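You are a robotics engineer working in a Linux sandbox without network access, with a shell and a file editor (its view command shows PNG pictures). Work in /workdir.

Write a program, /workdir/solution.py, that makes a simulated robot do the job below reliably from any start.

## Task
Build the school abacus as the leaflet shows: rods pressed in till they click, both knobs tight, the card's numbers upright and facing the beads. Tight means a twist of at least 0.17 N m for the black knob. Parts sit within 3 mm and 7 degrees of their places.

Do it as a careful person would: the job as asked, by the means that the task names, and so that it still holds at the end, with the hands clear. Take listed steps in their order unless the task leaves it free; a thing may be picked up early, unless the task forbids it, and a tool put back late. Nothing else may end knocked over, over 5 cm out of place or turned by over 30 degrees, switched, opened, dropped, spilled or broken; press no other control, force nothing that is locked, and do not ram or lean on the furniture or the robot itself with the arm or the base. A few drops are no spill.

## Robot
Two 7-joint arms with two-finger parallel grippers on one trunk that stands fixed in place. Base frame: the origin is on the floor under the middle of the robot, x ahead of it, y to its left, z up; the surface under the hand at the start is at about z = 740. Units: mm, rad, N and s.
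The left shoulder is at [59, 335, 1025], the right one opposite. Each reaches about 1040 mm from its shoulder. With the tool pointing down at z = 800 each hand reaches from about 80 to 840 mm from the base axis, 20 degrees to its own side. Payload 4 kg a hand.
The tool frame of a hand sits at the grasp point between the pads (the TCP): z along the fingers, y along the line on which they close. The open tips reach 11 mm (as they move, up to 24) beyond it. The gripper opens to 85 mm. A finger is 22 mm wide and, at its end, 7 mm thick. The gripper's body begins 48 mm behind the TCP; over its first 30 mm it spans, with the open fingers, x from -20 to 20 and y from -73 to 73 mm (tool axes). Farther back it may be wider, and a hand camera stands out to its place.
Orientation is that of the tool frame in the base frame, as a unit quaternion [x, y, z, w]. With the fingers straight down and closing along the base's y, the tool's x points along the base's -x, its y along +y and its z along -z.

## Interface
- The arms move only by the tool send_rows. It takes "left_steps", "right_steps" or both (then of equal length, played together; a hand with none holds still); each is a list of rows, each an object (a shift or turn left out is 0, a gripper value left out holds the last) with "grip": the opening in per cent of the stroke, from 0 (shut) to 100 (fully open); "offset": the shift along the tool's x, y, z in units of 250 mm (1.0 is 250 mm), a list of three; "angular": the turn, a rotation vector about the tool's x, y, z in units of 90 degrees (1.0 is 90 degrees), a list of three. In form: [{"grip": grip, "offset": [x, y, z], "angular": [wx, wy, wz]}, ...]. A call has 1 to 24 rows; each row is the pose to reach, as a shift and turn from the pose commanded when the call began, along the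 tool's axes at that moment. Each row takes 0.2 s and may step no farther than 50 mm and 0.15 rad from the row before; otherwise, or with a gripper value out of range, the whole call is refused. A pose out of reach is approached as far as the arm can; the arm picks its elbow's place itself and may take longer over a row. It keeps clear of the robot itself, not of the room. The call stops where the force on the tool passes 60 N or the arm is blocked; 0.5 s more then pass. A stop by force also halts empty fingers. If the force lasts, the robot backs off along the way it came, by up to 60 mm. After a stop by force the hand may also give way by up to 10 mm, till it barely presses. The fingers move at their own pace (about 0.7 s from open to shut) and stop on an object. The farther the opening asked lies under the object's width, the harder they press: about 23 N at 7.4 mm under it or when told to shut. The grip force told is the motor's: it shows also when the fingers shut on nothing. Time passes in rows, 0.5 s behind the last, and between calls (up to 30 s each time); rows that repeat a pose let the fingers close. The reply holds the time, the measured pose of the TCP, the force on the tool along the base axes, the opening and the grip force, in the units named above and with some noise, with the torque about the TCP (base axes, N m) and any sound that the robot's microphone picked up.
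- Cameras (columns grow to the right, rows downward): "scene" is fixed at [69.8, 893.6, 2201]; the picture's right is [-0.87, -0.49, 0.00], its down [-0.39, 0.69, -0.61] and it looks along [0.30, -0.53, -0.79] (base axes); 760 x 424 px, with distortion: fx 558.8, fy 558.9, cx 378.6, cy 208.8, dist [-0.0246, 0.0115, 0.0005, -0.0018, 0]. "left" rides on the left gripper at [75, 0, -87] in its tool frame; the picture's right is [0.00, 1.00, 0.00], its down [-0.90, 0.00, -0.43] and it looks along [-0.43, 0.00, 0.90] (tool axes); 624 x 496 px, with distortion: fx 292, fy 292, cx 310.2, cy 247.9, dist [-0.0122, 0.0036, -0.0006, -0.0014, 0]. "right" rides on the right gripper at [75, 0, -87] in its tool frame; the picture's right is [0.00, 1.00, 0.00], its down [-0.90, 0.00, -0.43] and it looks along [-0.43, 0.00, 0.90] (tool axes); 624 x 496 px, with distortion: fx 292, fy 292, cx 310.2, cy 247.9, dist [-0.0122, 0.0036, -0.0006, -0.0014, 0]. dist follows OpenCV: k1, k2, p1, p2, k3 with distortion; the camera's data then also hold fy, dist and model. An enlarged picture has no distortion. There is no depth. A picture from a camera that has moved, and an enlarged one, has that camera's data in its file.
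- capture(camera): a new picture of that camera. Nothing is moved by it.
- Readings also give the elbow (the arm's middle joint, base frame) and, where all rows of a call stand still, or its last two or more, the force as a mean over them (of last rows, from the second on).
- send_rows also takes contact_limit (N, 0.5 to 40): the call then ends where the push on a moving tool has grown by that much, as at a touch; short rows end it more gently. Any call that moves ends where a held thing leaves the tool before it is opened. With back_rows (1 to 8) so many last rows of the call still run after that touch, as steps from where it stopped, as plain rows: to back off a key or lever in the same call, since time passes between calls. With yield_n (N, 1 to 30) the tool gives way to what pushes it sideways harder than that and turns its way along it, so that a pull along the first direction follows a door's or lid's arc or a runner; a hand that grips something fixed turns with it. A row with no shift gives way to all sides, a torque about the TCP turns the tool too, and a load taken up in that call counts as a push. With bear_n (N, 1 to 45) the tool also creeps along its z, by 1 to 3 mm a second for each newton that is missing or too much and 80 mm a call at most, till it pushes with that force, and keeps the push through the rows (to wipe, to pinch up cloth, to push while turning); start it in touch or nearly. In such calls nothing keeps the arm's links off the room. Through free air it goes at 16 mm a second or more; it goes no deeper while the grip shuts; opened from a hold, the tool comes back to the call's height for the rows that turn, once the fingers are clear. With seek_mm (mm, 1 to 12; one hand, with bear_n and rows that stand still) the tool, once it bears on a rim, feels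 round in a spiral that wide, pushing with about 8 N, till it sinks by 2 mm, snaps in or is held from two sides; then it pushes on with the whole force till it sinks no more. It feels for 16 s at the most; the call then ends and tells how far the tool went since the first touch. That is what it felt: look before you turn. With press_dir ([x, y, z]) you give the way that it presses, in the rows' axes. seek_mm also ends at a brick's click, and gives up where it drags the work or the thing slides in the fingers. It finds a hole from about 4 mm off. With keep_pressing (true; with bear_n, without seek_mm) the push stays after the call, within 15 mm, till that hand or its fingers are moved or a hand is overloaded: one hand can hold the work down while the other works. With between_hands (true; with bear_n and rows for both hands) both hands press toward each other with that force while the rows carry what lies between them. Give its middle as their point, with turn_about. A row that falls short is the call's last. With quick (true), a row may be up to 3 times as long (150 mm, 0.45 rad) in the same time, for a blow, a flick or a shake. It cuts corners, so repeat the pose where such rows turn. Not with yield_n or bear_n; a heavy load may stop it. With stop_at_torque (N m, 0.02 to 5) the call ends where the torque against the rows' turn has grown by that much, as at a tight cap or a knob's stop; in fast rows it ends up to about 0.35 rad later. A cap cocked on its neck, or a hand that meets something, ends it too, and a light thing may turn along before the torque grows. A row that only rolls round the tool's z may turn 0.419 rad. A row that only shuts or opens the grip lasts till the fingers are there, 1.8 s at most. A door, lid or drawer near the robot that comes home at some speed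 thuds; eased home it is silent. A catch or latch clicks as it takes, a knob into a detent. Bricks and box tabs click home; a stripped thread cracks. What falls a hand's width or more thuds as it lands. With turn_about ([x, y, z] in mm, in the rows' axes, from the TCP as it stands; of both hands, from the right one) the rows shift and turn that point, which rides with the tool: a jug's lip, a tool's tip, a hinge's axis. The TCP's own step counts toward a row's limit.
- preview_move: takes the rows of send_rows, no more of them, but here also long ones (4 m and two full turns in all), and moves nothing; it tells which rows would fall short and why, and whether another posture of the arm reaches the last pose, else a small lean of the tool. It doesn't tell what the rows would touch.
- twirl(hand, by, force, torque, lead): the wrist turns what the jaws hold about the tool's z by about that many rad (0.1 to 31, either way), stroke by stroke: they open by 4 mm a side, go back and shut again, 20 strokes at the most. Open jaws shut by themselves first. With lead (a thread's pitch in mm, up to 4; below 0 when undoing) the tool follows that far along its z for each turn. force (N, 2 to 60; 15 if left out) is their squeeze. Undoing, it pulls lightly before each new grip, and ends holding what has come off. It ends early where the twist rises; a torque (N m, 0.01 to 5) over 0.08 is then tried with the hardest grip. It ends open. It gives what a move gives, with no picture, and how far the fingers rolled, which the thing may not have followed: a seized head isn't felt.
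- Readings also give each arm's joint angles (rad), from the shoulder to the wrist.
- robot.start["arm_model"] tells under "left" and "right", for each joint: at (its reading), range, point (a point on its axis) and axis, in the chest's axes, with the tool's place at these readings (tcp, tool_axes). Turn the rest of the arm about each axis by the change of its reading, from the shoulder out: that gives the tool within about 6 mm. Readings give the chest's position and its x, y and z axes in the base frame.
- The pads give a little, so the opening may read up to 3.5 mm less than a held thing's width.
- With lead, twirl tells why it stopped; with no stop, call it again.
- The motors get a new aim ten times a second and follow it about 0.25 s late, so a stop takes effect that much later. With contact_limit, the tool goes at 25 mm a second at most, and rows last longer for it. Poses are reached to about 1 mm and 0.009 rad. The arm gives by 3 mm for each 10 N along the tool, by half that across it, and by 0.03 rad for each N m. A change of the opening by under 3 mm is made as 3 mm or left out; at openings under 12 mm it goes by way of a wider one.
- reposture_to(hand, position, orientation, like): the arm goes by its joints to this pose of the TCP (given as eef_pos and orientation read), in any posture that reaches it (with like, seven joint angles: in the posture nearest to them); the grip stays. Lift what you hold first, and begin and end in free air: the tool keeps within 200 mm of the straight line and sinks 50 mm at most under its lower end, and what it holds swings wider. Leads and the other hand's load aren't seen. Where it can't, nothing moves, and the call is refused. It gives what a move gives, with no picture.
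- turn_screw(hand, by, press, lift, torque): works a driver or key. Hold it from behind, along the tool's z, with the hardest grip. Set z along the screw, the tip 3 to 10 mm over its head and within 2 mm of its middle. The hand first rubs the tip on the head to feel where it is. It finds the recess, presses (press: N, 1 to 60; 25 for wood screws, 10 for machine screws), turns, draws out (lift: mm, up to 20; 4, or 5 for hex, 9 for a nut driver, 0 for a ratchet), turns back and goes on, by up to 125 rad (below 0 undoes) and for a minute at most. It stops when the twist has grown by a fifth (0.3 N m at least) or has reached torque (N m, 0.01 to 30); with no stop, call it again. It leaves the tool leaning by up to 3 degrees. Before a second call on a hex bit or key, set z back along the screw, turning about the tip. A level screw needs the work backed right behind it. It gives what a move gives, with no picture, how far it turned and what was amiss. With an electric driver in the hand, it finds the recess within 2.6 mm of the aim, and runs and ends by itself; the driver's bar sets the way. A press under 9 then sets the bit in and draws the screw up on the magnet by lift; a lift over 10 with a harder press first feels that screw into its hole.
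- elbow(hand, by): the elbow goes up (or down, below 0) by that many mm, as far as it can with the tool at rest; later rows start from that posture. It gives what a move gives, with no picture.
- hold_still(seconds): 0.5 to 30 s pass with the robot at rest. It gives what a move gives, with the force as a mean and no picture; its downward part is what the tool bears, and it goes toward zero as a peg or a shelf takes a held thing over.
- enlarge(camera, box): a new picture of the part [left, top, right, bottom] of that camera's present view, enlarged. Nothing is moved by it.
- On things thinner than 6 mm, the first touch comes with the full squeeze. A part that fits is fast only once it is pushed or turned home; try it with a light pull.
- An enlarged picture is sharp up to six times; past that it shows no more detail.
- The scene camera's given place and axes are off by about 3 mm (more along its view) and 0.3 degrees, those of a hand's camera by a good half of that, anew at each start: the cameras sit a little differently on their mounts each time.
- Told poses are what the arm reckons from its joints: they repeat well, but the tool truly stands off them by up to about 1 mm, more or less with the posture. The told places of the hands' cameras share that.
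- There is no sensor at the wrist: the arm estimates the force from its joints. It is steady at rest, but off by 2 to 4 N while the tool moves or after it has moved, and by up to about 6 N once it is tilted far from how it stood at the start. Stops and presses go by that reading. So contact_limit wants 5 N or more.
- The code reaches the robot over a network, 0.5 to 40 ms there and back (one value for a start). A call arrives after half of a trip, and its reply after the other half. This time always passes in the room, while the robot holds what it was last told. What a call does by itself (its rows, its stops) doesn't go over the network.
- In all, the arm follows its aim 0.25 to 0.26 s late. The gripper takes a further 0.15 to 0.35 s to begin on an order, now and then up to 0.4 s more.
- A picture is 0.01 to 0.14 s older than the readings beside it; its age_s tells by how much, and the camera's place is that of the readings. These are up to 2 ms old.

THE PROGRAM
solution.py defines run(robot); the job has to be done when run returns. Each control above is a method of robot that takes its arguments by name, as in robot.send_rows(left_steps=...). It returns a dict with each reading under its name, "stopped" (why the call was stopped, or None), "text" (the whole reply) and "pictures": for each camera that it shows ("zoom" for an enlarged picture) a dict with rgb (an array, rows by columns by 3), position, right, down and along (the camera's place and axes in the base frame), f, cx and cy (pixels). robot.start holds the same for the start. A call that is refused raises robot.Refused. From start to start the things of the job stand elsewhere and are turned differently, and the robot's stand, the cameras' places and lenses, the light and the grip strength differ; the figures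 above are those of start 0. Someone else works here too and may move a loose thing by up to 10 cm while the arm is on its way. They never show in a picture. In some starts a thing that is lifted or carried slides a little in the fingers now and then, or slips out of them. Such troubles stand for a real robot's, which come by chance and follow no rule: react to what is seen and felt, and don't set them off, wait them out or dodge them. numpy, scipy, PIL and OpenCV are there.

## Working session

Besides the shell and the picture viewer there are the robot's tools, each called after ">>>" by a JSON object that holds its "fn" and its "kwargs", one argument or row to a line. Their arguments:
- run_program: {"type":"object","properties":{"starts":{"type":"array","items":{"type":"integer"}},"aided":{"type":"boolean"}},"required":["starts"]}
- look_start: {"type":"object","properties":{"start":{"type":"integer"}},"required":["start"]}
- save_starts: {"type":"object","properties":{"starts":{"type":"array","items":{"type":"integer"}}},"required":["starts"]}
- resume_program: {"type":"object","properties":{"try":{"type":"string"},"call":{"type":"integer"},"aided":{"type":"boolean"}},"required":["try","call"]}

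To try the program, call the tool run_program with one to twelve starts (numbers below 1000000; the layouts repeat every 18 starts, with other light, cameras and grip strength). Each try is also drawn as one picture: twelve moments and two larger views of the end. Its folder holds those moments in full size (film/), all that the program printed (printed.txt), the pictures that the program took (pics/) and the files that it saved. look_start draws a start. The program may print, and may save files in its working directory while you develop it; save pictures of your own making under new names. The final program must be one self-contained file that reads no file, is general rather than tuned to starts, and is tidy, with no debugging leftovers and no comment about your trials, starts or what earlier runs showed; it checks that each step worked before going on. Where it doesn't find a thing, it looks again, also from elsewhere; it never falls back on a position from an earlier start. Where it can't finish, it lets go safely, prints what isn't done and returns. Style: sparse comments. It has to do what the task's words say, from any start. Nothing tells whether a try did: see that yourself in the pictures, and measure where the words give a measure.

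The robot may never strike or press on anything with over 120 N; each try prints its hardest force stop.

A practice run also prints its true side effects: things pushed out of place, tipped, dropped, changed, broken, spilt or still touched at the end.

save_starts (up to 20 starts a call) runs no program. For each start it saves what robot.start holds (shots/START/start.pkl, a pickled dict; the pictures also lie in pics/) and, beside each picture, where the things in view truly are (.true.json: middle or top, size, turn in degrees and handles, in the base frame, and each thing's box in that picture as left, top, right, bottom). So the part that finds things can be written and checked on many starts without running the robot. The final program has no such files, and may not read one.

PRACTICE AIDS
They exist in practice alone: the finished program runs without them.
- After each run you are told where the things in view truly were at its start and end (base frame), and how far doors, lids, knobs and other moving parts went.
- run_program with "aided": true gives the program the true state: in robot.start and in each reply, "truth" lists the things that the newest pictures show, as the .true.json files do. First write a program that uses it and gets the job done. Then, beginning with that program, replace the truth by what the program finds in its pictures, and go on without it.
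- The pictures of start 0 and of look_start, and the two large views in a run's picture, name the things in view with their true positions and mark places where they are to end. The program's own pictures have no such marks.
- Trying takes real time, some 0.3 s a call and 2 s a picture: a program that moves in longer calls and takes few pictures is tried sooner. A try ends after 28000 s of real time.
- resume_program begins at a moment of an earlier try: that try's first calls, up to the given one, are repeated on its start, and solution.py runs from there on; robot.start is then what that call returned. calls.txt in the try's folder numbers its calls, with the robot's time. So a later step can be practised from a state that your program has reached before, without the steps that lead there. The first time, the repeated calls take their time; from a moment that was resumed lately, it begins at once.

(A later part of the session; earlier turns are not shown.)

>>> {"fn": "run_program", "kwargs": {
  "starts": [132,134,136,138,143,140],
  "aided": true
}}

```text
start 132: the program ran to its end; ended at 1138 s after 669 calls; force stops 0; side effects: bead blue is still touched; picture: runs/049_start132/film.png
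truly, at the start (base frame, mm): red bead middle [606.0, 497.0, 759.0], turned 81.0 degrees; red bead middle [771.0, 492.0, 747.0], turned -155.0 degrees; red bead middle [527.0, 558.0, 747.0], turned 63.0 degrees; yellow bead middle [448.0, 466.0, 747.0], turned 68.0 degrees; yellow bead middle [733.0, 117.0, 759.0], turned -175.0 degrees; green bead middle [768.0, 363.0, 747.0], turned -169.0 degrees; green bead middle [708.0, 481.0, 759.0], turned 11.0 degrees; green bead middle [737.0, 216.0, 759.0], turned -162.0 degrees; green bead middle [458.0, 367.0, 753.0], turned -77.0 degrees; blue bead middle [459.0, 326.0, 752.0], turned -40.0 degrees; blue bead middle [654.0, 374.0, 759.0], turned 96.0 degrees; top rail middle [510.0, 140.0, 765.0], turned -90.0 degrees; number card middle [693.0, -130.0, 814.0], turned -90.0 degrees; steel rod middle [517.0, -61.0, 798.0], turned -90.0 degrees; steel rod middle [517.0, -107.0, 798.0], turned -90.0 degrees; steel rod middle [517.0, -154.0, 798.0], turned -90.0 degrees
truly, at the end (base frame, mm): red bead middle [601.0, 213.0, 781.0], turned 55.0 degrees; red bead middle [601.0, 212.0, 809.0], turned -104.0 degrees; red bead middle [601.0, 212.0, 795.0], turned 81.0 degrees; yellow bead middle [602.0, 164.0, 781.0], turned 21.0 degrees; yellow bead middle [601.0, 164.0, 795.0], turned 126.0 degrees; green bead middle [601.0, 117.0, 809.0], turned 144.0 degrees; green bead middle [602.0, 117.0, 781.0], turned 6.0 degrees; green bead middle [602.0, 116.0, 795.0], turned -164.0 degrees; green bead middle [601.0, 116.0, 823.0], turned 32.0 degrees; blue bead middle [575.0, 89.0, 806.0], turned 113.0 degrees; blue bead middle [601.0, 68.0, 781.0], turned 98.0 degrees; top rail middle [509.0, 140.0, 765.0], turned -90.0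 degrees; number card middle [695.0, -130.0, 814.0], turned -90.0 degrees; steel rod middle [601.0, 212.0, 806.0], turned -75.0 degrees; steel rod middle [601.0, 164.0, 806.0], turned -75.0 degrees; steel rod middle [601.0, 116.0, 806.0], turned -74.0 degrees
bead: the part has slipped out of the fingers
bead: the part is no longer where it was
drop 0 blue [13. 50.  7.] t0 ok 118 s
drop 1 blue None ok 32 s
drop 2 blue [-14. -48.   7.] t180 ok 80 s
drop 3 blue [15.  0.  7.] t180 ok 82 s
drop 4 blue None ok 33 s
drop 5 blue [-14. -46.   7.] t0 ok 56 s
real 1354 sim 1137.6 calls 669

start 134: the program ran to its end; ended at 989 s after 539 calls; force stops 0; side effects: bead yellow is still touched; picture: runs/049_start134/film.png
truly, at the start (base frame, mm): red bead middle [403.0, 22.0, 747.0], turned 143.0 degrees; red bead middle [726.0, 124.0, 747.0], turned 30.0 degrees; red bead middle [492.0, 338.0, 747.0], turned 62.0 degrees; yellow bead middle [518.0, 288.0, 759.0], turned -149.0 degrees; yellow bead middle [439.0, 208.0, 759.0], turned -14.0 degrees; green bead middle [738.0, 218.0, 747.0], turned -133.0 degrees; green bead middle [436.0, 357.0, 747.0], turned 53.0 degrees; green bead middle [648.0, 292.0, 759.0], turned -101.0 degrees; green bead middle [587.0, 355.0, 747.0], turned -111.0 degrees; blue bead middle [409.0, 290.0, 752.0], turned 107.0 degrees; blue bead middle [643.0, 134.0, 759.0], turned -57.0 degrees; top rail middle [460.0, -60.0, 765.0], turned -90.0 degrees; number card middle [643.0, -330.0, 814.0], turned -90.0 degrees; steel rod middle [467.0, -261.0, 798.0], turned -90.0 degrees; steel rod middle [467.0, -307.0, 798.0], turned -90.0 degrees; steel rod middle [467.0, -354.0, 798.0], turned -90.0 degrees
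truly, at the end (base frame, mm): red bead middle [552.0, 12.0, 795.0], turned 110.0 degrees; red bead middle [551.0, 12.0, 809.0], turned 67.0 degrees; red bead middle [552.0, 12.0, 781.0], turned 63.0 degrees; yellow bead middle [552.0, -37.0, 781.0], turned -158.0 degrees; yellow bead middle [527.0, -18.0, 806.0], turned 69.0 degrees; green bead middle [738.0, 218.0, 747.0], turned -133.0 degrees; green bead middle [436.0, 357.0, 747.0], turned 53.0 degrees; green bead middle [648.0, 292.0, 759.0], turned -101.0 degrees; green bead middle [587.0, 355.0, 747.0], turned -111.0 degrees; blue bead middle [409.0, 290.0, 752.0], turned 108.0 degrees; blue bead middle [643.0, 134.0, 759.0], turned -57.0 degrees; top rail middle [460.0, -60.0, 765.0], turned -90.0 degrees; number card middle [646.0, -330.0, 814.0], turned -90.0 degrees; steel rod middle [552.0, 11.0, 806.0], turned -89.0 degrees; steel rod middle [552.0, -37.0, 806.0], turned 149.0 degrees; steel rod middle [552.0, -85.0, 806.0], turned -90.0 degrees
rod: the part has slipped out of the fingers
rod: the grip missed
drop 0 yellow [-54.  95.  -9.] t90 ok 94 s
recover: the grip missed
drop 1 yellow [-15.  93.   7.] t180 ok 118 s
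drop 2 yellow [-15.  91.   7.] t180 ok 63 s
drop 3 yellow [16. 49.  7.] t180 ok 85 s
drop 4 yellow None ok 42 s
drop 5 yellow [-16.  43.   7.] t0 ok 71 s
real 1122 sim 988.8 calls 539

start 136: the program ran to its end; ended at 991 s after 555 calls; force stops 0; side effects: bead yellow is still touched; picture: runs/049_start136/film.png
truly, at the start (base frame, mm): red bead middle [614.0, 495.0, 747.0], turned -177.0 degrees; red bead middle [732.0, 265.0, 747.0], turned 8.0 degrees; red bead middle [494.0, 377.0, 759.0], turned 148.0 degrees; yellow bead middle [513.0, 259.0, 759.0], turned -147.0 degrees; yellow bead middle [713.0, 71.0, 753.0], turned 85.0 degrees; green bead middle [722.0, 443.0, 747.0], turned 74.0 degrees; green bead middle [508.0, 468.0, 759.0], turned -25.0 degrees; green bead middle [408.0, 146.0, 752.0], turned 109.0 degrees; green bead middle [460.0, 498.0, 747.0], turned -171.0 degrees; blue bead middle [593.0, 449.0, 759.0], turned -79.0 degrees; blue bead middle [697.0, 155.0, 759.0], turned -63.0 degrees; top rail middle [460.0, 90.0, 765.0], turned -90.0 degrees; number card middle [643.0, -180.0, 814.0], turned -90.0 degrees; steel rod middle [466.0, -111.0, 798.0], turned -90.0 degrees; steel rod middle [466.0, -157.0, 798.0], turned -90.0 degrees; steel rod middle [466.0, -204.0, 798.0], turned -90.0 degrees
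truly, at the end (base frame, mm): red bead middle [552.0, 161.0, 795.0], turned -177.0 degrees; red bead middle [553.0, 161.0, 809.0], turned 70.0 degrees; red bead middle [553.0, 162.0, 781.0], turned 156.0 degrees; yellow bead middle [553.0, 114.0, 781.0], turned -146.0 degrees; yellow bead middle [575.0, 191.0, 806.0], turned 68.0 degrees; green bead middle [508.0, 468.0, 759.0], turned -25.0 degrees; green bead middle [408.0, 146.0, 752.0], turned 109.0 degrees; green bead middle [460.0, 498.0, 747.0], turned -171.0 degrees; blue bead middle [593.0, 449.0, 759.0], turned -79.0 degrees; blue bead middle [697.0, 155.0, 759.0], turned -63.0 degrees; top rail middle [459.0, 90.0, 765.0], turned -90.0 degrees; number card middle [645.0, -180.0, 814.0], turned -90.0 degrees; steel rod middle [552.0, 162.0, 806.0], turned -90.0 degrees; steel rod middle [552.0, 114.0, 806.0], turned -90.0 degrees; steel rod middle [552.0, 66.0, 806.0], turned -90.0 degrees; steel rod middle [552.0, 18.0, 806.0], turned -90.0 degrees
drop 0 yellow None ok 43 s
drop 1 yellow [15. 96.  7.] t180 ok 89 s
drop 2 yellow [15. 95.  7.] t180 ok 83 s
drop 3 yellow [13. 96.  7.] t180 ok 89 s
recover: the part is no longer where it was
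drop 4 yellow [-14.  94.   7.] t180 ok 95 s
recover: the part is no longer where it was
drop 5 yellow [15. 95.  7.] t180 ok 120 s
real 1119 sim 990.6 calls 555

start 138: the program ran to its end; ended at 1139 s after 644 calls; force stops 0; side effects: bead blue is still touched; picture: runs/049_start138/film.png
truly, at the start (base frame, mm): red bead middle [707.0, 263.0, 759.0], turned 39.0 degrees; red bead middle [720.0, 323.0, 759.0], turned -132.0 degrees; red bead middle [589.0, 348.0, 759.0], turned 121.0 degrees; yellow bead middle [520.0, 254.0, 759.0], turned 76.0 degrees; yellow bead middle [668.0, 357.0, 759.0], turned -46.0 degrees; green bead middle [772.0, 349.0, 747.0], turned 83.0 degrees; green bead middle [497.0, 498.0, 747.0], turned 124.0 degrees; green bead middle [599.0, 402.0, 759.0], turned 57.0 degrees; green bead middle [458.0, 275.0, 752.0], turned 4.0 degrees; blue bead middle [703.0, 160.0, 759.0], turned -109.0 degrees; blue bead middle [621.0, 504.0, 747.0], turned -46.0 degrees; top rail middle [510.0, 90.0, 765.0], turned -90.0 degrees; number card middle [693.0, -180.0, 814.0], turned -90.0 degrees; steel rod middle [516.0, -111.0, 798.0], turned -90.0 degrees; steel rod middle [516.0, -157.0, 798.0], turned -90.0 degrees; steel rod middle [516.0, -204.0, 798.0], turned -90.0 degrees
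truly, at the end (base frame, mm): red bead middle [603.0, 161.0, 781.0], turned 41.0 degrees; red bead middle [603.0, 162.0, 809.0], turned -131.0 degrees; red bead middle [603.0, 162.0, 795.0], turned 119.0 degrees; yellow bead middle [603.0, 113.0, 781.0], turned 76.0 degrees; yellow bead middle [602.0, 113.0, 795.0], turned -66.0 degrees; green bead middle [602.0, 65.0, 809.0], turned 24.0 degrees; green bead middle [602.0, 65.0, 795.0], turned 129.0 degrees; green bead middle [602.0, 66.0, 781.0], turned 56.0 degrees; green bead middle [603.0, 65.0, 823.0], turned -6.0 degrees; blue bead middle [628.0, 90.0, 806.0], turned 113.0 degrees; blue bead middle [603.0, 17.0, 781.0], turned -47.0 degrees; top rail middle [510.0, 90.0, 765.0], turned -90.0 degrees; number card middle [695.0, -180.0, 814.0], turned -90.0 degrees; steel rod middle [603.0, 162.0, 806.0], turned -69.0 degrees; steel rod middle [603.0, 114.0, 806.0], turned -142.0 degrees; steel rod middle [603.0, 66.0, 806.0], turned -90.0 degrees
bead: the part has slipped out of the fingers
drop 0 blue [-15.  47.   7.] t0 ok 56 s
drop 1 blue [-15.  93.   7.] t0 ok 59 s
drop 2 blue [15. 47.  7.] t0 ok 58 s
drop 3 blue [ 13. -46.   7.] t0 ok 121 s
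drop 4 blue [-15. -48.   7.] t0 ok 61 s
drop 5 blue [15. -2.  7.] t0 ok 89 s
real 1338 sim 1139.0 calls 644

start 143: the program ran to its end; ended at 763 s after 428 calls; force stops 0; side effects: bead yellow is still touched; picture: runs/049_start143/film.png
truly, at the start (base frame, mm): red bead middle [548.0, 292.0, 759.0], turned 142.0 degrees; red bead middle [635.0, 391.0, 747.0], turned -158.0 degrees; red bead middle [549.0, 241.0, 759.0], turned -53.0 degrees; yellow bead middle [374.0, 251.0, 759.0], turned 159.0 degrees; yellow bead middle [673.0, 72.0, 747.0], turned -66.0 degrees; green bead middle [698.0, 237.0, 747.0], turned 134.0 degrees; green bead middle [351.0, 388.0, 747.0], turned 176.0 degrees; green bead middle [444.0, 264.0, 759.0], turned -18.0 degrees; green bead middle [441.0, 397.0, 747.0], turned -76.0 degrees; blue bead middle [552.0, 174.0, 759.0], turned 12.0 degrees; blue bead middle [568.0, 341.0, 759.0], turned 73.0 degrees; top rail middle [410.0, -10.0, 765.0], turned -90.0 degrees; number card middle [593.0, -280.0, 814.0], turned -90.0 degrees; steel rod middle [416.0, -211.0, 798.0], turned -90.0 degrees; steel rod middle [416.0, -257.0, 798.0], turned -90.0 degrees; steel rod middle [416.0, -304.0, 798.0], turned -90.0 degrees
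truly, at the end (base frame, mm): red bead middle [502.0, 63.0, 781.0], turned 128.0 degrees; red bead middle [502.0, 63.0, 809.0], turned -158.0 degrees; red bead middle [503.0, 63.0, 795.0], turned -63.0 degrees; yellow bead middle [503.0, 14.0, 781.0], turned 160.0 degrees; yellow bead middle [478.0, 38.0, 806.0], turned -36.0 degrees; green bead middle [698.0, 237.0, 747.0], turned 134.0 degrees; green bead middle [351.0, 388.0, 747.0], turned 176.0 degrees; green bead middle [444.0, 264.0, 759.0], turned -18.0 degrees; green bead middle [441.0, 397.0, 747.0], turned -76.0 degrees; blue bead middle [552.0, 174.0, 759.0], turned 12.0 degrees; blue bead middle [568.0, 341.0, 759.0], turned 73.0 degrees; top rail middle [409.0, -10.0, 765.0], turned -89.0 degrees; number card middle [595.0, -280.0, 814.0], turned -90.0 degrees; steel rod middle [502.0, 62.0, 806.0], turned -90.0 degrees; steel rod middle [502.0, 14.0, 806.0], turned -90.0 degrees; steel rod middle [502.0, -34.0, 806.0], turned -90.0 degrees
drop 0 yellow [-56.  96. -15.] t0 ok 30 s
drop 1 yellow [14. 50.  7.] t0 ok 76 s
drop 2 yellow [-59.  94. -15.] t180 ok 29 s
drop 3 yellow [-49.  34. -10.] t146 ok 78 s
drop 4 yellow [-14.  48.   7.] t180 ok 65 s
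drop 5 yellow [-13.  48.   7.] t180 ok 56 s
real 906 sim 763.5 calls 428

start 140: the program ran to its end; ended at 995 s after 571 calls; force stops 0; side effects: bead green is still touched; picture: runs/049_start140/film.png
truly, at the start (base frame, mm): red bead middle [741.0, 300.0, 759.0], turned -54.0 degrees; red bead middle [839.0, 382.0, 747.0], turned 44.0 degrees; red bead middle [535.0, 367.0, 759.0], turned 88.0 degrees; yellow bead middle [504.0, 92.0, 753.0], turned 101.0 degrees; yellow bead middle [641.0, 450.0, 759.0], turned -92.0 degrees; green bead middle [772.0, 404.0, 759.0], turned -93.0 degrees; green bead middle [808.0, 162.0, 753.0], turned -76.0 degrees; green bead middle [733.0, 227.0, 759.0], turned -53.0 degrees; green bead middle [814.0, 216.0, 747.0], turned 151.0 degrees; blue bead middle [777.0, 105.0, 759.0], turned -118.0 degrees; blue bead middle [560.0, 469.0, 759.0], turned 108.0 degrees; top rail middle [560.0, 90.0, 765.0], turned -90.0 degrees; number card middle [743.0, -180.0, 814.0], turned -90.0 degrees; steel rod middle [567.0, -111.0, 798.0], turned -90.0 degrees; steel rod middle [567.0, -157.0, 798.0], turned -90.0 degrees; steel rod middle [567.0, -204.0, 798.0], turned -90.0 degrees
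truly, at the end (base frame, mm): red bead middle [651.0, 163.0, 795.0], turned -64.0 degrees; red bead middle [651.0, 163.0, 809.0], turned -34.0 degrees; red bead middle [651.0, 163.0, 781.0], turned 68.0 degrees; yellow bead middle [652.0, 113.0, 795.0], turned 35.0 degrees; yellow bead middle [651.0, 114.0, 781.0], turned -68.0 degrees; green bead middle [651.0, 67.0, 795.0], turned -109.0 degrees; green bead middle [602.0, 271.0, 784.0], turned 97.0 degrees; green bead middle [652.0, 66.0, 781.0], turned -78.0 degrees; green bead middle [651.0, 66.0, 809.0], turned 96.0 degrees; blue bead middle [777.0, 105.0, 759.0], turned -118.0 degrees; blue bead middle [560.0, 469.0, 759.0], turned 108.0 degrees; top rail middle [560.0, 90.0, 765.0], turned -90.0 degrees; number card middle [745.0, -180.0, 814.0], turned -90.0 degrees; steel rod middle [651.0, 162.0, 806.0], turned -135.0 degrees; steel rod middle [651.0, 114.0, 806.0], turned -120.0 degrees; steel rod middle [651.0, 66.0, 806.0], turned -150.0 degrees
drop 0 green [15. 92.  7.] t0 ok 57 s
drop 1 green [14.  0.  7.] t0 ok 60 s
drop 2 green [15. 51.  7.] t0 ok 85 s
drop 3 green [15. 48.  7.] t0 ok 97 s
drop 4 green [15. 47.  7.] t0 ok 68 s
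drop 5 green [14. 50.  7.] t0 ok 60 s
real 1147 sim 994.7 calls 571
```

```bash
cd /workdir && cat src/*.py > final_v29.py && cp final_v29.py solution.py && mkdir -p old/v29 && cp src/*.py old/v29/ && awk 'length>120{print FILENAME": "FNR}' final_v29.py; md5sum solution.py; cat src/b_vision.py src/b_vision2.py
```

```text
da88b1e0e55256fdb2d637da5a2beb51  solution.py


# The kit, in its own frame: origin in the middle of the row of holes on the base's top,
# u toward the card's slot, v toward the red rod, w up.
BASE_TOP = 774.0
TRAY_W, TABLE_W = -22.0, -34.0
COLUMNS = {"red": 72.0, "yellow": 24.0, "green": -24.0, "blue": -72.0}
BEADS = {"red": 3, "yellow": 2, "green": 4, "blue": 2}
BASE, TRAY, FAR = ((-32, 48), (-135, 135)), ((-132, 148), (-380, 380)), 400
POSTS, POST_W, STUD_W, ROD_W = (-118.0, 118.0), 71.0, 91.0, 78.0
HOLDER, HOLDER_HOLES = (-86.2, -270.4, 4.0), (-70.0, -23.33, 23.33, 70.0)
RAIL_REST, RAIL_HOLES = (-92.0, 0.0, -4.0), (-118.0, -72.0, -24.0, 24.0, 72.0, 118.0)
SLOT_U, SLOT_W = 35.5, -14.0
CARD_REST, CARD_LEAN, CARD_PITCH, FIELDS_W = (89.3, -270.0, TRAY_W), 9.2, 47.5, 112.7
RAIL_W, KNOB_W, ROD_HALF = 81.0, 99.0, 46.0
PITCH, TIGHT = 1.0, 0.17
FLOORS = (TABLE_W, TRAY_W, -10.0, -4.0, 0.0, 4.0)
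PEGS = [(u, v) for u in (-95, -25, 45, 115) for v in (205, 268, 331)] + [(-13, -228), (-13, -306)]
LABEL_U, LABEL_W, LABEL_AREA = -22.85, 0.4, 310.0
TINT = {"red": 0.1, "yellow": 0.14, "green": 0.08, "blue": 0.08}
HUE_LEVEL = {"red": 0.46, "yellow": 0.56, "green": 0.2, "blue": 0.2}


# A round part: radius and height of its corners and their rounding; radius and height of a ring on its face.
Shape = namedtuple("Shape", "corners rounding ring width")
KNOB = Shape(((12.3, 5.2), (9.0, 9.0)), 0.0, (9.0, 8.7), 25.0)
BEAD = Shape(((9.3, 2.5),), 4.5, (5.3, 6.9), 28.0)
LEVEL = math.cos(13 * DEG)

# axis: the way that its top faces; None until it has been seen from close by.
Thing = namedtuple("Thing", "kind p axis")


class Kit(namedtuple("Kit", "origin yaw")):
    @property
    def axes(self):
        return np.column_stack([heading(self.yaw), heading(self.yaw + 90 * DEG), UP])

    def at(self, *local):
        return self.origin + np.array(local[0] if len(local) == 1 else local, float) @ self.axes.T

    def local(self, p):
        return (p - self.origin) @ self.axes


class View:
    """A picture with its camera's geometry; white is the colour that the table has in this camera."""

    def __init__(self, picture, white, turn=np.eye(3), shift=np.zeros(3)):
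        self.picture = picture
        told = np.array([picture["right"], picture["down"], picture["along"]], float)
        self.told = Rotation.from_matrix(told).as_matrix()
        self.axes = turn @ self.told
        self.eye = np.array(picture["position"]) + shift @ self.told
        self.f = picture["f"]
        self.K = np.array([[self.f, 0, picture["cx"]], [0, picture.get("fy", self.f), picture["cy"]], [0, 0, 1]])
        self.dist = np.array(picture.get("dist", np.zeros(5)), float)
        self.rgb = cv2.GaussianBlur((picture["rgb"] / white).astype(np.float32), (0, 0), 0.8)
        self.grey = self.rgb.mean(axis=2)
        self.height, self.width = self.grey.shape

    def project(self, points):
        points = np.asarray(points, float)
        c = (points - self.eye) @ self.axes.T
        x, y = np.moveaxis(c[..., :2] / np.maximum(c[..., 2:], 1.0), -1, 0)
        k1, k2, p1, p2, k3 = self.dist
        r2 = np.minimum(x * x + y * y, 3.0)
        scale = 1 + r2 * (k1 + r2 * (k2 + r2 * k3))
        x, y = (x * scale + 2 * p1 * x * y + p2 * (r2 + 2 * x * x),
                y * scale + p1 * (r2 + 2 * y * y) + 2 * p2 * x * y)
        return np.stack([self.K[0, 0] * x + self.K[0, 2], self.K[1, 1] * y + self.K[1, 2]], axis=-1)

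    def sights(self, pixels):
        flat = cv2.undistortPoints(np.asarray(pixels, float).reshape(-1, 1, 2), self.K, self.dist)[:, 0]
        return unit(np.column_stack([flat, np.ones(len(flat))])).reshape(np.shape(pixels)[:-1] + (3,))

    def rays(self, pixels):
        return self.sights(pixels) @ self.axes

    def on_level(self, pixels, z):
        rays = self.rays(pixels)
        return self.eye + rays * (z - self.eye[2]) / np.minimum(rays[..., 2:], -0.02)

    def shows(self, points, margin=2):
        x, y = np.moveaxis(self.project(points), -1, 0)
        return (x > margin) & (x < self.width - 1 - margin) & (y > margin) & (y < self.height - 1 - margin)

    def sample(self, image, points):
        pixels = self.project(points).astype(np.float32)
        rows = pixels.reshape(-1, pixels.shape[-2], 2)
        values = cv2.remap(image, rows[..., 0], rows[..., 1], cv2.INTER_LINEAR, borderMode=cv2.BORDER_REPLICATE)
        return values.reshape(pixels.shape[:-1] + image.shape[2:])

    def hue(self, colour):
        """Positive where the picture has one of the kit's four colours."""
        r, g, b = np.moveaxis(self.rgb, 2, 0)
        if colour == "red":
            share = (r - np.maximum(g, b)) / (r + 0.04)
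        elif colour == "yellow":
            share = np.minimum((np.minimum(r, g) - b) / (g + 0.04), 0.56 + 2 * (g - 0.62 * r) / (r + 0.04))
            share = np.minimum(share, 0.56 + 2 * (r - 0.9 * g) / (g + 0.04))
        elif colour == "green":
            share = (g - np.maximum(r, b)) / (g + 0.06)
        else:
            share = (b - np.maximum(r, g)) / (b + 0.06)
        return share - HUE_LEVEL[colour]


def white_of(picture):
    """The colour of the table: the brighter part of what lies in front of the hand."""
    rgb = cv2.blur(picture["rgb"], (5, 5))[:285:3, ::3].reshape(-1, 3).astype(float) + 1
    cast = np.median(rgb / rgb.mean(axis=1, keepdims=True), axis=0)
    level = (rgb / cast).min(axis=1)
    bright = level > np.percentile(level, 85)
    return np.median(rgb[bright], axis=0)


def disc(radius):
    return cv2.getStructuringElement(cv2.MORPH_ELLIPSE, (2 * radius + 1,) * 2)


def blobs(mask, least=12):
    contours, _ = cv2.findContours(mask.astype(np.uint8), cv2.RETR_EXTERNAL, cv2.CHAIN_APPROX_NONE)
    return [c[:, 0].astype(float) for c in contours if cv2.contourArea(c) >= least]


def patches(view, colour, z):
    """Middle, area and convexity of each patch of that colour, as if it lay on the level z."""
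    found = []
    for contour in blobs(view.hue(colour) > 0):
        if contour.min() < 1 or (contour.max(axis=0) > vec(view.width, view.height) - 2).any():
            continue
        middle = contour.mean(axis=0)
        outline = view.on_level(contour + 0.5 * unit(contour - middle + 1e-6), z)[:, :2].astype(np.float32)
        m = cv2.moments(outline)
        if m["m00"] > 1:
            hull = cv2.contourArea(cv2.convexHull(outline))
            found.append((vec(m["m10"] / m["m00"], m["m01"] / m["m00"], z), m["m00"], m["m00"] / hull))
    return found


def find_kit(view):
    """The kit's rough place, from the four colour labels on the base."""
    seen = {c: [p for p, area, _ in patches(view, c, BASE_TOP) if 0.4 < area / LABEL_AREA < 1.5] for c in COLUMNS}
    best, best_error = None, 12.0
    for first, last in (("red", "blue"), ("red", "green"), ("yellow", "blue")):
        for a in seen[first]:
            for b in seen[last]:
                yaw = math.atan2(b[0] - a[0], a[1] - b[1])
                kit = Kit(np.zeros(3), yaw)
                kit = Kit((a + b) / 2 - kit.at(LABEL_U, (COLUMNS[first] + COLUMNS[last]) / 2, 0), yaw)
                error = sum(min([8.0] + [np.linalg.norm(p - kit.at(LABEL_U, v, 0)) for p in seen[c]])
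                            for c, v in COLUMNS.items())
                if error < best_error and abs(yaw) < 60 * DEG:
                    best, best_error = kit, error
    return best


def top_view(view, kit, step):
    """A grid over the table, and which of its points show clear of the fingers."""
    grid = kit.at(np.stack(np.meshgrid(np.arange(-240, FAR, step), np.arange(-640, 640, step), [TRAY_W + 2],
                                       indexing="ij"), axis=-1)[:, :, 0])
    sights = (grid - view.eye) @ view.axes.T
    return grid, view.shows(grid) & (sights[..., 1] < CLEAR_OF_FINGERS * sights[..., 2])


def in_line(eye, p, points):
    """Whether the line of sight to p comes within a bead's radius of one of the points."""
    return any(np.linalg.norm(np.cross(point - eye, unit(p - eye))) < 14 for point in points)


def spot_things(view, kit):
    """Kind and rough middle of each bead and knob in a wide picture, as if it lay on the tray."""
    grid, shown = top_view(view, kit, 2)
    bright = np.where(shown, view.sample(view.rgb.max(axis=2), grid), 0).astype(np.float32)
    near, far = (cv2.morphologyEx(bright, cv2.MORPH_CLOSE, disc(radius)) for radius in (3, 11))
    masks = {colour: view.sample(view.hue(colour), grid) > 0 for colour in COLUMNS}
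    masks["knob"] = (near < 0.58 * far) & (near < 0.5) & (view.sample(np.ptp(view.rgb, axis=2), grid) < 0.06)
    whole = cv2.erode(shown.astype(np.uint8), disc(6))
    found = []
    for kind, mask in masks.items():
        mask = cv2.morphologyEx((mask & shown).astype(np.uint8), cv2.MORPH_CLOSE, disc(3))
        depth = 2 * cv2.distanceTransform(mask, cv2.DIST_L2, 5)
        smooth = cv2.GaussianBlur(depth, (0, 0), 1.5)
        label = [] if kind == "knob" else [kit.at(LABEL_U, COLUMNS[kind] + side, 0) for side in (-8, 8)]
        # A bead on its edge shows as a narrow strip.
        while smooth.max() > (5 if kind == "knob" else 3):
            cell = np.unravel_index(smooth.argmax(), smooth.shape)
            u = kit.local(grid[cell])[0]
            least = 14 if in_line(view.eye, grid[cell], label) else 5 if u < 240 else 7.5
            if least < depth[cell] < 21 and whole[cell] and (u < 205 or smooth[cell] > 5):
                found.append(Thing(kind, grid[cell], None))
            cv2.circle(smooth, (int(cell[1]), int(cell[0])), 10, 0, -1)
    return found


def shape_of(kind):
    return KNOB if kind == "knob" else BEAD


def alike(thing, other, within):
    return thing.kind == other.kind and np.linalg.norm((thing.p - other.p)[:2]) < within


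def extent(kind, along):
    """How far a part reaches from its middle in a direction; along is that direction's share along its axis."""
    shape, along = shape_of(kind), np.minimum(np.abs(along), 1.0)
    return np.max([r * np.sqrt(1 - along ** 2) + h * along for r, h in shape.corners], axis=0) + shape.rounding


def square_to(direction):
    return np.linalg.svd(direction[None])[2][1:]


def nearest_blob(view, kind, near):
    """Where the line of sight to the part that shows nearest to a point meets that point's level."""
    plane = square_to(near - view.eye)
    steps = np.arange(-40, 40, 0.5)
    grid = near + steps[:, None, None] * plane[0] + steps[:, None] * plane[1]
    if kind == "knob":
        grey = view.sample(view.grey, grid)
        mask = (grey < 0.6 * np.percentile(grey, 60)) & (view.sample(np.ptp(view.rgb, axis=2), grid) < 0.09)
    else:
        mask = view.sample(view.hue(kind), grid) > 0
    cover = cv2.filter2D((mask & view.shows(grid)).astype(np.float32), -1, disc(26) / disc(26).sum())
    cell = np.unravel_index((cover - np.linalg.norm(grid - near, axis=2) / 120).argmax(), cover.shape)
    return view.on_level(view.project(grid[cell]), near[2]) if cover[cell] > 0.3 else None


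def edge_images(view, kind, near):
    """One image that rises across the part's outline, and one that shows the ring on its face."""
    shade = np.log(view.grey + 0.15)
    if kind == "knob":
        return shade, shade
    # A bead's glossy rim mirrors the table and keeps only a faint tint; wood has a tint of its own.
    tint = cv2.blur(view.hue(kind), (3, 3)) + HUE_LEVEL[kind]
    tint -= max(0, np.median(view.sample(tint, near + 21 * circle(24))) - 0.02)
    return -0.5 * np.clip(tint / (2 * TINT[kind]), 0, 1), shade


def match(view, images, kind, p, axis, blur):
    """For each guess of a part's middle and axis: how well its outline and its ring lie on edges."""
    shape = shape_of(kind)
    plane = square_to(p.mean(axis=0) - view.eye)
    normal = circle(32)[:, :2] @ plane
    along = axis @ normal.T
    across = unit(normal - along[..., None] * axis[:, None] + 1e-9)
    corners = np.array(shape.corners)
    corner = corners[(np.stack([np.sqrt(np.abs(1 - along ** 2)), np.abs(along)], axis=-1) @ corners.T).argmax(axis=-1)]
    rim = (p[:, None] + corner[..., :1] * across + shape.rounding * normal
           + corner[..., 1:] * np.sign(along)[..., None] * axis[:, None])
    rise = view.sample(images[0], rim + blur * normal) - view.sample(images[0], rim - blur * normal)
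    radius, height = shape.ring
    face = p + height * np.sign((axis * (view.eye - p)).sum(axis=1, keepdims=True)) * axis
    first = unit(np.cross(axis, plane[0] + 0.01 * plane[1]))
    spokes = circle(24)[:, :2] @ np.stack([first, np.cross(axis, first)], axis=1)
    outer, inner = (view.sample(images[1], face[:, None] + (radius + way) * spokes) for way in (blur, -blur))
    ring = np.minimum(np.abs(outer - inner), 0.25).mean(axis=1)
    return np.clip(rise, -0.2, 0.5).mean(axis=1) + (1.0 if kind == "knob" else 0.6) * ring


def bore_shade(view, p, axis):
    """How dark a knob's face is in the middle against the ring round it; 1 if the face is turned away."""
    if axis @ unit(view.eye - p) < 0.3:
        return 1.0
    plane = square_to(axis)
    face = p + 9 * axis + np.concatenate([[[0, 0]], 1.2 * circle(6)[:, :2]])[:, None] @ plane
    middle = view.sample(view.grey, face + 1.2 * circle(12)[:, :2] @ plane).mean(axis=1)
    ring = np.median(view.sample(view.grey, face + 6 * circle(24)[:, :2] @ plane), axis=1)
    return float(((middle + 0.01) / (ring + 0.01)).min())


def fit_thing(kind, views, near, relief):
    """A bead or knob at rest near a point, from views of several sides; None unless its shape fits."""
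    middles = [nearest_blob(view, kind, near) for view in views]
    if any(middle is None for middle in middles):
        return None
    base = relief.kit.origin[2]
    begins = np.array([np.mean(middles, axis=0), *middles, near])
    floors = relief.floors(begins[0]) or relief.floors(near) or [base + TRAY_W]
    # Between two stacks it may hang clear of the base.
    floors += [base + 6] * (base in floors)
    images = [edge_images(view, kind, middle) for view, middle in zip(views, middles)]
    rng, fits = np.random.default_rng(0), []
    for floor, axis in product(floors, [UP, UP, *unit(circle(6) + UP), *circle(8)[:4]]):
        best = np.column_stack([np.resize(begins[:, :2], (15, 2)), np.tile([0, *axis], (15, 1))])
        spread = vec(2.5, 2.5, 0.6, 0.25, 0.25, 0.25)
        for blur in (2.0, 1.5, 1.1, 0.8, 0.6, 0.5, 0.5, 0.5):
            x = np.concatenate([best, best.repeat(9, axis=0) + spread * rng.standard_normal((135, 6))])
            axes = unit(x[:, 3:])
            p = np.column_stack([x[:, :2], floor + extent(kind, axes[:, 2]) + x[:, 2]])
            score = np.mean([match(*seen, kind, p, axes, blur) for seen in zip(views, images)], axis=0)
            score -= 0.008 * x[:, 2] ** 2 + (relief.height(p) > base + 13)
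            order = np.argsort(-score)
            best, spread = x[order[:15]], 0.7 * spread
        fits.append((score[order[0]], p[order[0]], axes[order[0]], floor))
    score, p, axis, floor = max(fits, key=lambda fit: fit[0] + 0.02 * (abs(fit[2][2]) > LEVEL))
    if score < 0.2:
        return None
    axis = axis * np.sign(axis[2])
    if kind == "knob":
        above, below = (min(bore_shade(view, p, way) for view in views) for way in (axis, -axis))
        axis = -axis if above < min(below, 0.55) else axis
    if abs(axis[2]) > LEVEL:
        p, axis = vec(p[0], p[1], floor + extent(kind, 1.0)), UP * np.sign(axis[2])
    return Thing(kind, p, axis)
```

```bash
cd /workdir && cat src/b_vision3.py src/b_vision4.py
```

```text
def ring_marks(radius, count=24):
    """Points of a level outline about the origin, and their outward normals."""
    return radius * circle(count), circle(count)


def box_marks(deep, wide, count=8):
    shares = np.linspace(-0.75, 0.75, count)
    points = [(side * deep / 2, s * wide / 2, 0) for side in (-1, 1) for s in shares]
    points += [(s * deep / 2, side * wide / 2, 0) for side in (-1, 1) for s in shares]
    return np.array(points), np.repeat([(-1.0, 0, 0), (1, 0, 0), (0, -1, 0), (0, 1, 0)], count, axis=0)


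def settle(view, image, place, marks, span):
    """Shift a level outline by up to span till the image rises most across it; its middle and the median rise."""
    points, normals = (part @ place.axes.T for part in marks)
    middle, step = place.origin, max(span / 6, 0.3)
    grid = np.array([(a, b, 0) for a in range(-6, 7) for b in range(-6, 7)], float)
    while step > 0.03:
        guesses = middle + step * grid
        reach = max(0.45, step) * normals
        rise = (view.sample(image, guesses[:, None] + points + reach)
                - view.sample(image, guesses[:, None] + points - reach))
        best = np.tanh(2 * rise).mean(axis=1).argmax()
        middle, step = guesses[best], step / 3
    whole = view.shows(middle + points, 3).all()
    return middle, float(np.percentile(rise[best], 25)) if whole else 0.0


def row_place(found, yaw):
    """The frame in which points that were found lie at their places along its v; yaw is kept if one is alone."""
    along, points = (np.array(part) for part in zip(*found))
    if len(found) > 1:
        way = (along - along.mean()) @ (points - points.mean(axis=0))
        yaw = math.atan2(-way[0], way[1])
    return Kit(points.mean(axis=0) - along.mean() * heading(yaw + 90 * DEG), yaw)


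def find_labels(view, kit, span=5.0):
    """The place along the base and the middle of each label that shows whole."""
    found = []
    for colour, v in COLUMNS.items():
        image = -np.clip(view.hue(colour), -0.25, 0.25)
        middle, quality = settle(view, image, Kit(kit.at(LABEL_U, v, LABEL_W), kit.yaw), box_marks(12, 26), span)
        if quality > 0.12:
            found.append((v, middle))
    return found


def fit_eye(views, kit):
    """How the camera truly sits on its mount, from views of the labels from several sides."""
    sights = [[(vec(LABEL_U, v, LABEL_W), unit(view.axes @ (p - view.eye))) for v, p in find_labels(view, kit)]
              for view in views]
    if sum(len(s) >= 2 for s in sights) < 3:
        return None

    def misfit(x):
        turn = Rotation.from_rotvec(x[:3]).as_matrix()
        place = Kit(vec(x[6], x[7], BASE_TOP + x[8]), x[9])
        errors = [x[:3] / (0.15 * DEG), x[3:6] / (1.5, 1.5, 2.5), x[8:9] / 0.6, x[10:] / 0.2]
        for k, view in enumerate(views):
            eye = view.picture["position"] + x[3:6] @ view.told + x[10 + 3 * k:13 + 3 * k]
            errors += [np.cross(turn @ view.told @ (place.at(label) - eye), sight) / 0.08 for label, sight in sights[k]]
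        return np.concatenate(errors)

    guess = np.concatenate([np.zeros(6), kit.origin[:2], [0, kit.yaw], np.zeros(3 * len(views))])
    x = least_squares(misfit, guess, loss="soft_l1", f_scale=2.0, x_scale="jac").x
    return Rotation.from_rotvec(x[:3]).as_matrix(), x[3:6], Kit(vec(x[6], x[7], BASE_TOP + x[8]), x[9])


def find_card(view, near):
    """The middle and the slope of the row of number fields on the card, which is about at near."""
    places, rays = (1.5 - np.arange(4)) * CARD_PITCH, []
    v, w = np.meshgrid(np.arange(-36, 36, 0.25), np.arange(-40, 40, 0.25))
    for colour, place in zip(COLUMNS, places):
        grid = near.at(np.stack([0 * v, v + place, w], axis=-1))
        mask = (view.sample(view.hue(colour), grid) > 0) & view.shows(grid)
        mask = cv2.morphologyEx(mask.astype(np.uint8), cv2.MORPH_CLOSE, disc(8))
        hulls = [cv2.convexHull(c.astype(np.float32)) for c in blobs(mask, 4000)]
        fields = [cv2.moments(h) for h in hulls if 34 * 4 < np.ptp(h[:, 0, 0]) < 52 * 4]
        if not fields:
            return None
        m = max(fields, key=lambda m: m["m01"] / m["m00"])
        rays.append(unit(near.at(0, place - 36 + m["m10"] / m["m00"] / 4, m["m01"] / m["m00"] / 4 - 40) - view.eye))

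    def misfit(x):
        return np.cross(Kit(x[:3], near.yaw).at(np.outer(places, unit(vec(0, 1, x[3])))) - view.eye, rays).ravel()

    fit = least_squares(misfit, [*near.origin, 0.0])
    return (fit.x[:3], fit.x[3]) if np.abs(fit.fun).max() < 1.5 else None


def track(view, thing):
    """Shift a part on its level till it fits the picture; its middle and its score."""
    images, rng = edge_images(view, thing.kind, thing.p), np.random.default_rng(0)
    best, spread = np.tile(thing.p, (15, 1)), vec(2, 2, 0)
    for blur in (2.0, 1.5, 1.1, 0.8, 0.6, 0.5, 0.5, 0.5):
        p = np.concatenate([best, best.repeat(19, axis=0) + spread * rng.standard_normal((285, 3))])
        score = match(view, images, thing.kind, p, np.tile(thing.axis, (len(p), 1)), blur)
        best, spread = p[np.argsort(-score)[:15]], 0.6 * spread
    return best[0], float(score.max())


def count_beads(view, kit, colour):
    """How many beads sit on a rod: the far side of each one's top shows over those under it."""
    foot, hue = kit.at(0, COLUMNS[colour], 0), view.hue(colour)
    away = math.atan2(*(foot - view.eye)[1::-1])
    arcs = np.array([[radius * heading(away + side * turn * DEG) for radius in (7, 8.5, 10) for turn in (35, 45, 55)]
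                     for side in (-1, 1)])
    shares = [(view.sample(hue, foot + 14 * (k + 1) * UP + arcs) > 0).mean(axis=1).min() for k in range(BEADS[colour])]
    return next((k for k, share in enumerate(shares) if share < 0.4), len(shares))


def find_holder(view, kit):
    r, _, b = np.moveaxis(view.rgb, 2, 0)
    bare = -2 * np.clip((r - b) / (r + 0.1), 0, 0.3)
    middle, quality = settle(view, bare, Kit(kit.at(HOLDER), kit.yaw), box_marks(31, 170, 14), 6.0)
    return Kit(middle, kit.yaw) if quality > 0.15 else None


def find_rail(view, near):
    """The middle of the rail's top and its turn, from its holes; it is light and easily knocked aside."""
    shade, scale = np.log(view.grey + 0.15), view.f / np.linalg.norm(near.origin - view.eye)
    pits = cv2.GaussianBlur(shade, (0, 0), 5 * scale) - cv2.GaussianBlur(shade, (0, 0), 2 * scale)
    lines = np.array([np.outer(RAIL_HOLES, heading((90 + turn) * DEG)) for turn in np.linspace(-21, 21, 29)])
    rows = near.at(np.concatenate([lines + (u, v, 0) for u, v in product(range(-39, 40, 3), range(-30, 31, 3))]))
    row = rows[np.sort(view.sample(pits, rows), axis=1)[:, :5].sum(axis=1).argmax()]
    holes = [(v, *settle(view, shade, Kit(p, near.yaw), ring_marks(4.1), 6.0)) for v, p in zip(RAIL_HOLES, row)]
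    found = [(v, p) for v, p, quality in holes if quality > 0.2]
    return row_place(found, near.yaw) if len(found) >= 4 else None


def shine(view, near):
    """The blue of a picture, in which steel stands out from wood, smoothed to suit things at that distance."""
    blur = 0.5 * view.f / np.linalg.norm(near - view.eye)
    return cv2.GaussianBlur(np.log(view.rgb[..., 2] + 0.1), (0, 0), blur)


def match_rod(view, image, p, axis):
    """For each guess of a rod's middle and axis: how well it lies on a bright ridge of its length."""
    stations = np.concatenate([np.linspace(-42, 42, 22), [-52, -49, -46, 46, 49, 52]])
    line, normal = p[:, None] + stations[:, None] * axis[:, None], unit(np.cross(axis, view.eye - p))[:, None]
    across = np.array([view.sample(image, line + way * normal) for way in (-4.2, -2.6, -1, 0, 1, 2.6, 4.2)])
    ridge = np.clip(across[2:5].max(axis=0) - np.maximum(across[1], across[5]), -0.05, 0.2)
    outline = np.clip(across[[0, 6]] - across[[1, 5]], -0.05, 0.15).mean(axis=0)
    tint = np.ptp(view.sample(view.rgb, line), axis=2) / (view.sample(view.grey, line) + 0.05)
    fit = (ridge + outline * (ridge > 0.02)) * np.clip(1.6 - 6 * tint, 0, 1) * view.shows(line)
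    return fit[:, :22].mean(axis=1) - 0.3 * np.maximum(fit[:, 22:], 0).mean(axis=1)


def rod_ends(p, axis):
    return p[..., None, :] + vec(-ROD_HALF, ROD_HALF)[:, None] * axis[..., None, :]


def refine_rod(views, ends, spread):
    """From guesses of a rod's two ends to the rod that fits the views best, and its score."""
    images, rng = [shine(view, ends[0, 0]) for view in views], np.random.default_rng(0)
    for scale in 0.75 ** np.arange(9):
        p, axis = ends.mean(axis=1), unit(ends[:, 1] - ends[:, 0])
        score = np.mean([match_rod(*seen, p, axis) for seen in zip(views, images)], axis=0)
        best = np.argsort(-score)[:20]
        rod, p, axis = Thing("rod", p[best[0]], axis[best[0]]), p[best].repeat(15, 0), axis[best].repeat(15, 0)
        noise = scale * rng.standard_normal((len(p), 2, 4)) * (np.arange(len(p)) % 15 > 0)[:, None, None]
        ends = rod_ends(p + 10 * noise[:, 0, 3:] * axis, axis) + spread * noise[..., :3]
    return rod, float(score.max())


def spot_rods(view, kit):
    """Where a rod may lie in a picture, as if it lay on the tray; the likeliest place first."""
    grid, shown = top_view(view, kit, 1)
    ridges = cv2.morphologyEx(view.sample(shine(view, kit.origin), grid), cv2.MORPH_TOPHAT, disc(3)) > 0.11
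    grey = view.sample(np.ptp(view.rgb, axis=2) / (view.grey + 0.05), grid) < 0.2
    lines = cv2.HoughLinesP((ridges & grey & shown).astype(np.uint8), 1, DEG, 20, minLineLength=28, maxLineGap=6)
    found = []
    for x1, y1, x2, y2 in [] if lines is None else lines.reshape(-1, 4):
        ends = grid[[y1, y2], [x1, x2]]
        offsets = [(ends.mean(axis=0) - rod.p, rod.axis) for rod, _ in found]
        if not any(abs(far @ axis) < ROD_HALF and np.linalg.norm(np.cross(far, axis)) < 4 for far, axis in offsets):
            found.append(refine_rod([view], ends[None], vec(1.2, 1.2, 0)))
    return [rod for rod, score in sorted(found, key=lambda fit: -fit[1]) if score > 0.05 and kit.local(rod.p)[0] < 135]


def fit_rod(views, relief):
    """The rod that shows in all these close views; None unless its shape fits."""
    fits, heights = [], relief.kit.origin[2] + np.concatenate([np.arange(-32, 12, 2), np.arange(12, 70, 3)])
    for view in views:
        for rod in spot_rods(view, relief.kit)[:2]:
            pixels = view.project(rod_ends(rod.p, rod.axis))
            ends = np.array([view.on_level(pixels, z) for z in heights])
            fits.append(refine_rod(views, np.array(list(product(ends[:22, 0], ends[:, 1]))
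                                                   + list(product(ends[22:, 0], ends[:22, 1]))), 1.0))
    rod, score = max(fits, key=lambda fit: fit[1], default=(None, 0))
    if score < 0.14 or abs(rod.axis[2]) > 0.9:
        return None
    # The shine lies over the rod's middle.
    rod = rod._replace(p=rod.p - 2.4 * UP)
    floors = [floor for floor in relief.floors(rod.p) if abs(rod.p[2] - floor - 3) < 4 and abs(rod.axis[2]) < 0.075]
    return Thing("rod", vec(*rod.p[:2], max(floors) + 3), unit(rod.axis * (1, 1, 0))) if floors else rod
```

```bash
cd /workdir && (timeout 560 python3 fake.py "range(0,9)" > tmp/f1.txt 2>&1 & timeout 560 python3 fake.py "range(9,18)" > tmp/f2.txt 2>&1; wait); cut -c1-200 tmp/f1.txt tmp/f2.txt
```

```text
0 [552. -60.] sim 668 cpu 33 calls 345 r0 r0 r0 r0 l0 [red [-141  125] tilt 51 down 0 c4.2 2s] r40(3) r0 [red [161 353] tilt 34 down 50 c4.2 1s] l20 l0 l0 l0 l0 l0 l0 l0 l0 l0 l0 [knob [-165 -425] til
1 [602. -60.] sim 556 cpu 23 calls 285 r0 r0 r0 r0 l0 l0 l20 l0 l0 l0 l0 l10 l10 l10 r10 r0 r0 [knob [  57 -343] tilt 0 down 30 c4.0 1s] r30 l0 r0(8)
2 [502.  90.] sim 556 cpu 21 calls 285 l0 l0 l0 r0 l0 l0 l0 l0 l10(7) l0 l0 l0 l0 l0 l0 l0 r0 [knob [  24 -404] tilt 0 down 0 c0.3 1s] r0 l0 r0(8)
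3 [602. -10.] sim 565 cpu 29 calls 285 r10 r0 r0 r0 l0 [red [-141  173] tilt 51 down 0 c6.3 4s] r40(3) r0 l20 l0 l0 l0 l0 l0 l20 l0 l0 r0 r0 l0 r10(9)
4 [602.  90.] sim 611 cpu 31 calls 317 l10 r10 r10 r0 l0 [red [-146  143] tilt 90 down 0 c8.5 1s] l0 [red [-60 190] tilt 90 down -35 c3.2 6s] l30 l0 l20 l0 l0 l0 l0 l0 l0 l0 l0 l0 r0 [knob [  56 -287]
5 [552. 140.] sim 642 cpu 29 calls 339 UNREACH[ 509.  275. 1016.  180.    0.] l0 l0 l0 r0 l0 l0 [red [156 307] tilt 58 down 50 c10.6 1s] l20(7) l0 l0 [yellow [ 14 395] tilt 90 down 0 c8.2 1s] l0 [yell
6 [602. 140.] sim 618 cpu 29 calls 321 l10 l10 l10 r10 l0 l0 l20 l0 l10 l0 l0 l20 [green [-144  227] tilt 90 down 0 c10.9 1s] l0(4) [green [90 60] tilt 90 down -20 c3.3 2s] l50 l0 l0 [blue [-143  185]
7 [602.  90.] sim 666 cpu 27 calls 345 UNREACH[503. 242. 998. 180.   0.] l10 r10 r10 r0 l0 l0 l20 l0 [yellow [ 62 393] tilt 90 down 0 c9.0 1s] l0 [yellow [90 60] tilt 90 down -20 c3.3 2s] l50 l0 l0 l0
8 [552. -60.] sim 561 cpu 22 calls 284 r0 r0 r0 r0 l0 l0 l0(3) l0 l0 l0 l0 l0 l0(3) l0 [blue [-143  350] tilt 40 down 0 c3.3 1s] r50 r0 l0 r0 r0 r0(8)
9 [552. -60.] sim 670 cpu 38 calls 346 r0 r0 r0 r0 l0 l0 [red [ -4 393] tilt 90 down 0 c9.1 1s] l30 [red [  0 180] tilt 90 down -28 c3.1 4s] r40 r0 l0 l0 l0 l0 l0(3) [green [-140  151] tilt 63 down -1
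10 [552.  90.] sim 594 cpu 28 calls 306 UNREACH[ 504.  247. 1016.  180.   -0.] l10 r0 r0 r0 l0 l0 l0 l0 [yellow [161 -19] tilt 90 down 0 c9.2 1s] l20 [yellow [ 90 -20] tilt 90 down -20 c3.2 2s] l50 l0
11 [602.  40.] sim 597 cpu 26 calls 310 r10 r10 r0 r0 l0 l0 l0 [yellow [-145  287] tilt 90 down 0 c9.1 1s] r50 [yellow [ -20 -180] tilt 90 down -28 c3.7 3s] l40 l0 l10 l0 l0 l0 l20 l0 l0 l0 r0 [knob [
12 [602.  90.] sim 628 cpu 28 calls 324 r20 r10 r10 r0 l0 l0 l0 l0 l0 l0 l0 [green [-144  185] tilt 43 down 10 c4.6 4s] r50 r10 l20 l0 l0 l0 [knob [ -11 -398] tilt 180 down -35 c11.9 1s] r50 [knob [-1
13 [552. -10.] sim 607 cpu 27 calls 319 r0 r0 r0 r0 l0 l0 l0 l0 l0 l0 l0 l0(3) [green [163  16] tilt 90 down 20 c10.5 1s] l20 [green [90 20] tilt 90 down -35 c4.0 1s] l40 l0 l0 [blue [-141  102] tilt 
14 [652.  90.] sim 608 cpu 28 calls 319 UNREACH[ 499.  447. 1042.  180.    0.] r20 r20 r10 r10 l0 l0 l20 l0 [yellow [-148    2] tilt 90 down 0 c8.7 2s] l40 [yellow [-50 180] tilt 90 down -28 c3.1 1s] 
15 [652.  90.] sim 611 cpu 25 calls 320 r20 r20 r10 r10 l0 l0 l10 l0 l20(3) l0 l0 [green [-146  207] tilt 31 down -20 c2.6 1s] l0 l0 l10 l0 l10 l0 [knob [ -63 -157] tilt 180 down 50 c12.4 2s] l-35 [kn
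16 [652. -60.] sim 590 cpu 32 calls 302 r10 r10 r0 r0 l0 l20 r30(3) l10 l10 l10 l20 l20 l10(3) r10(3) l20 r10 r0 [knob [-170 -185] tilt 180 down -35 c11.6 1s] r50 [knob [-100  -10] tilt 90 down -35 c4
17 [502. -10.] sim 528 cpu 18 calls 271 r0 r0 r0 r0 l0 l0 l0 l0 l0 l0 l0 l0 l0 l0 l0 l0 r0 r0 r0(8)
```

```bash
cd /workdir && grep -c "Not done\|Traceback" tmp/f1.txt tmp/f2.txt; md5sum solution.py final_v29.py
```

```text
tmp/f1.txt:0
tmp/f2.txt:0
da88b1e0e55256fdb2d637da5a2beb51  solution.py
da88b1e0e55256fdb2d637da5a2beb51  final_v29.py
```

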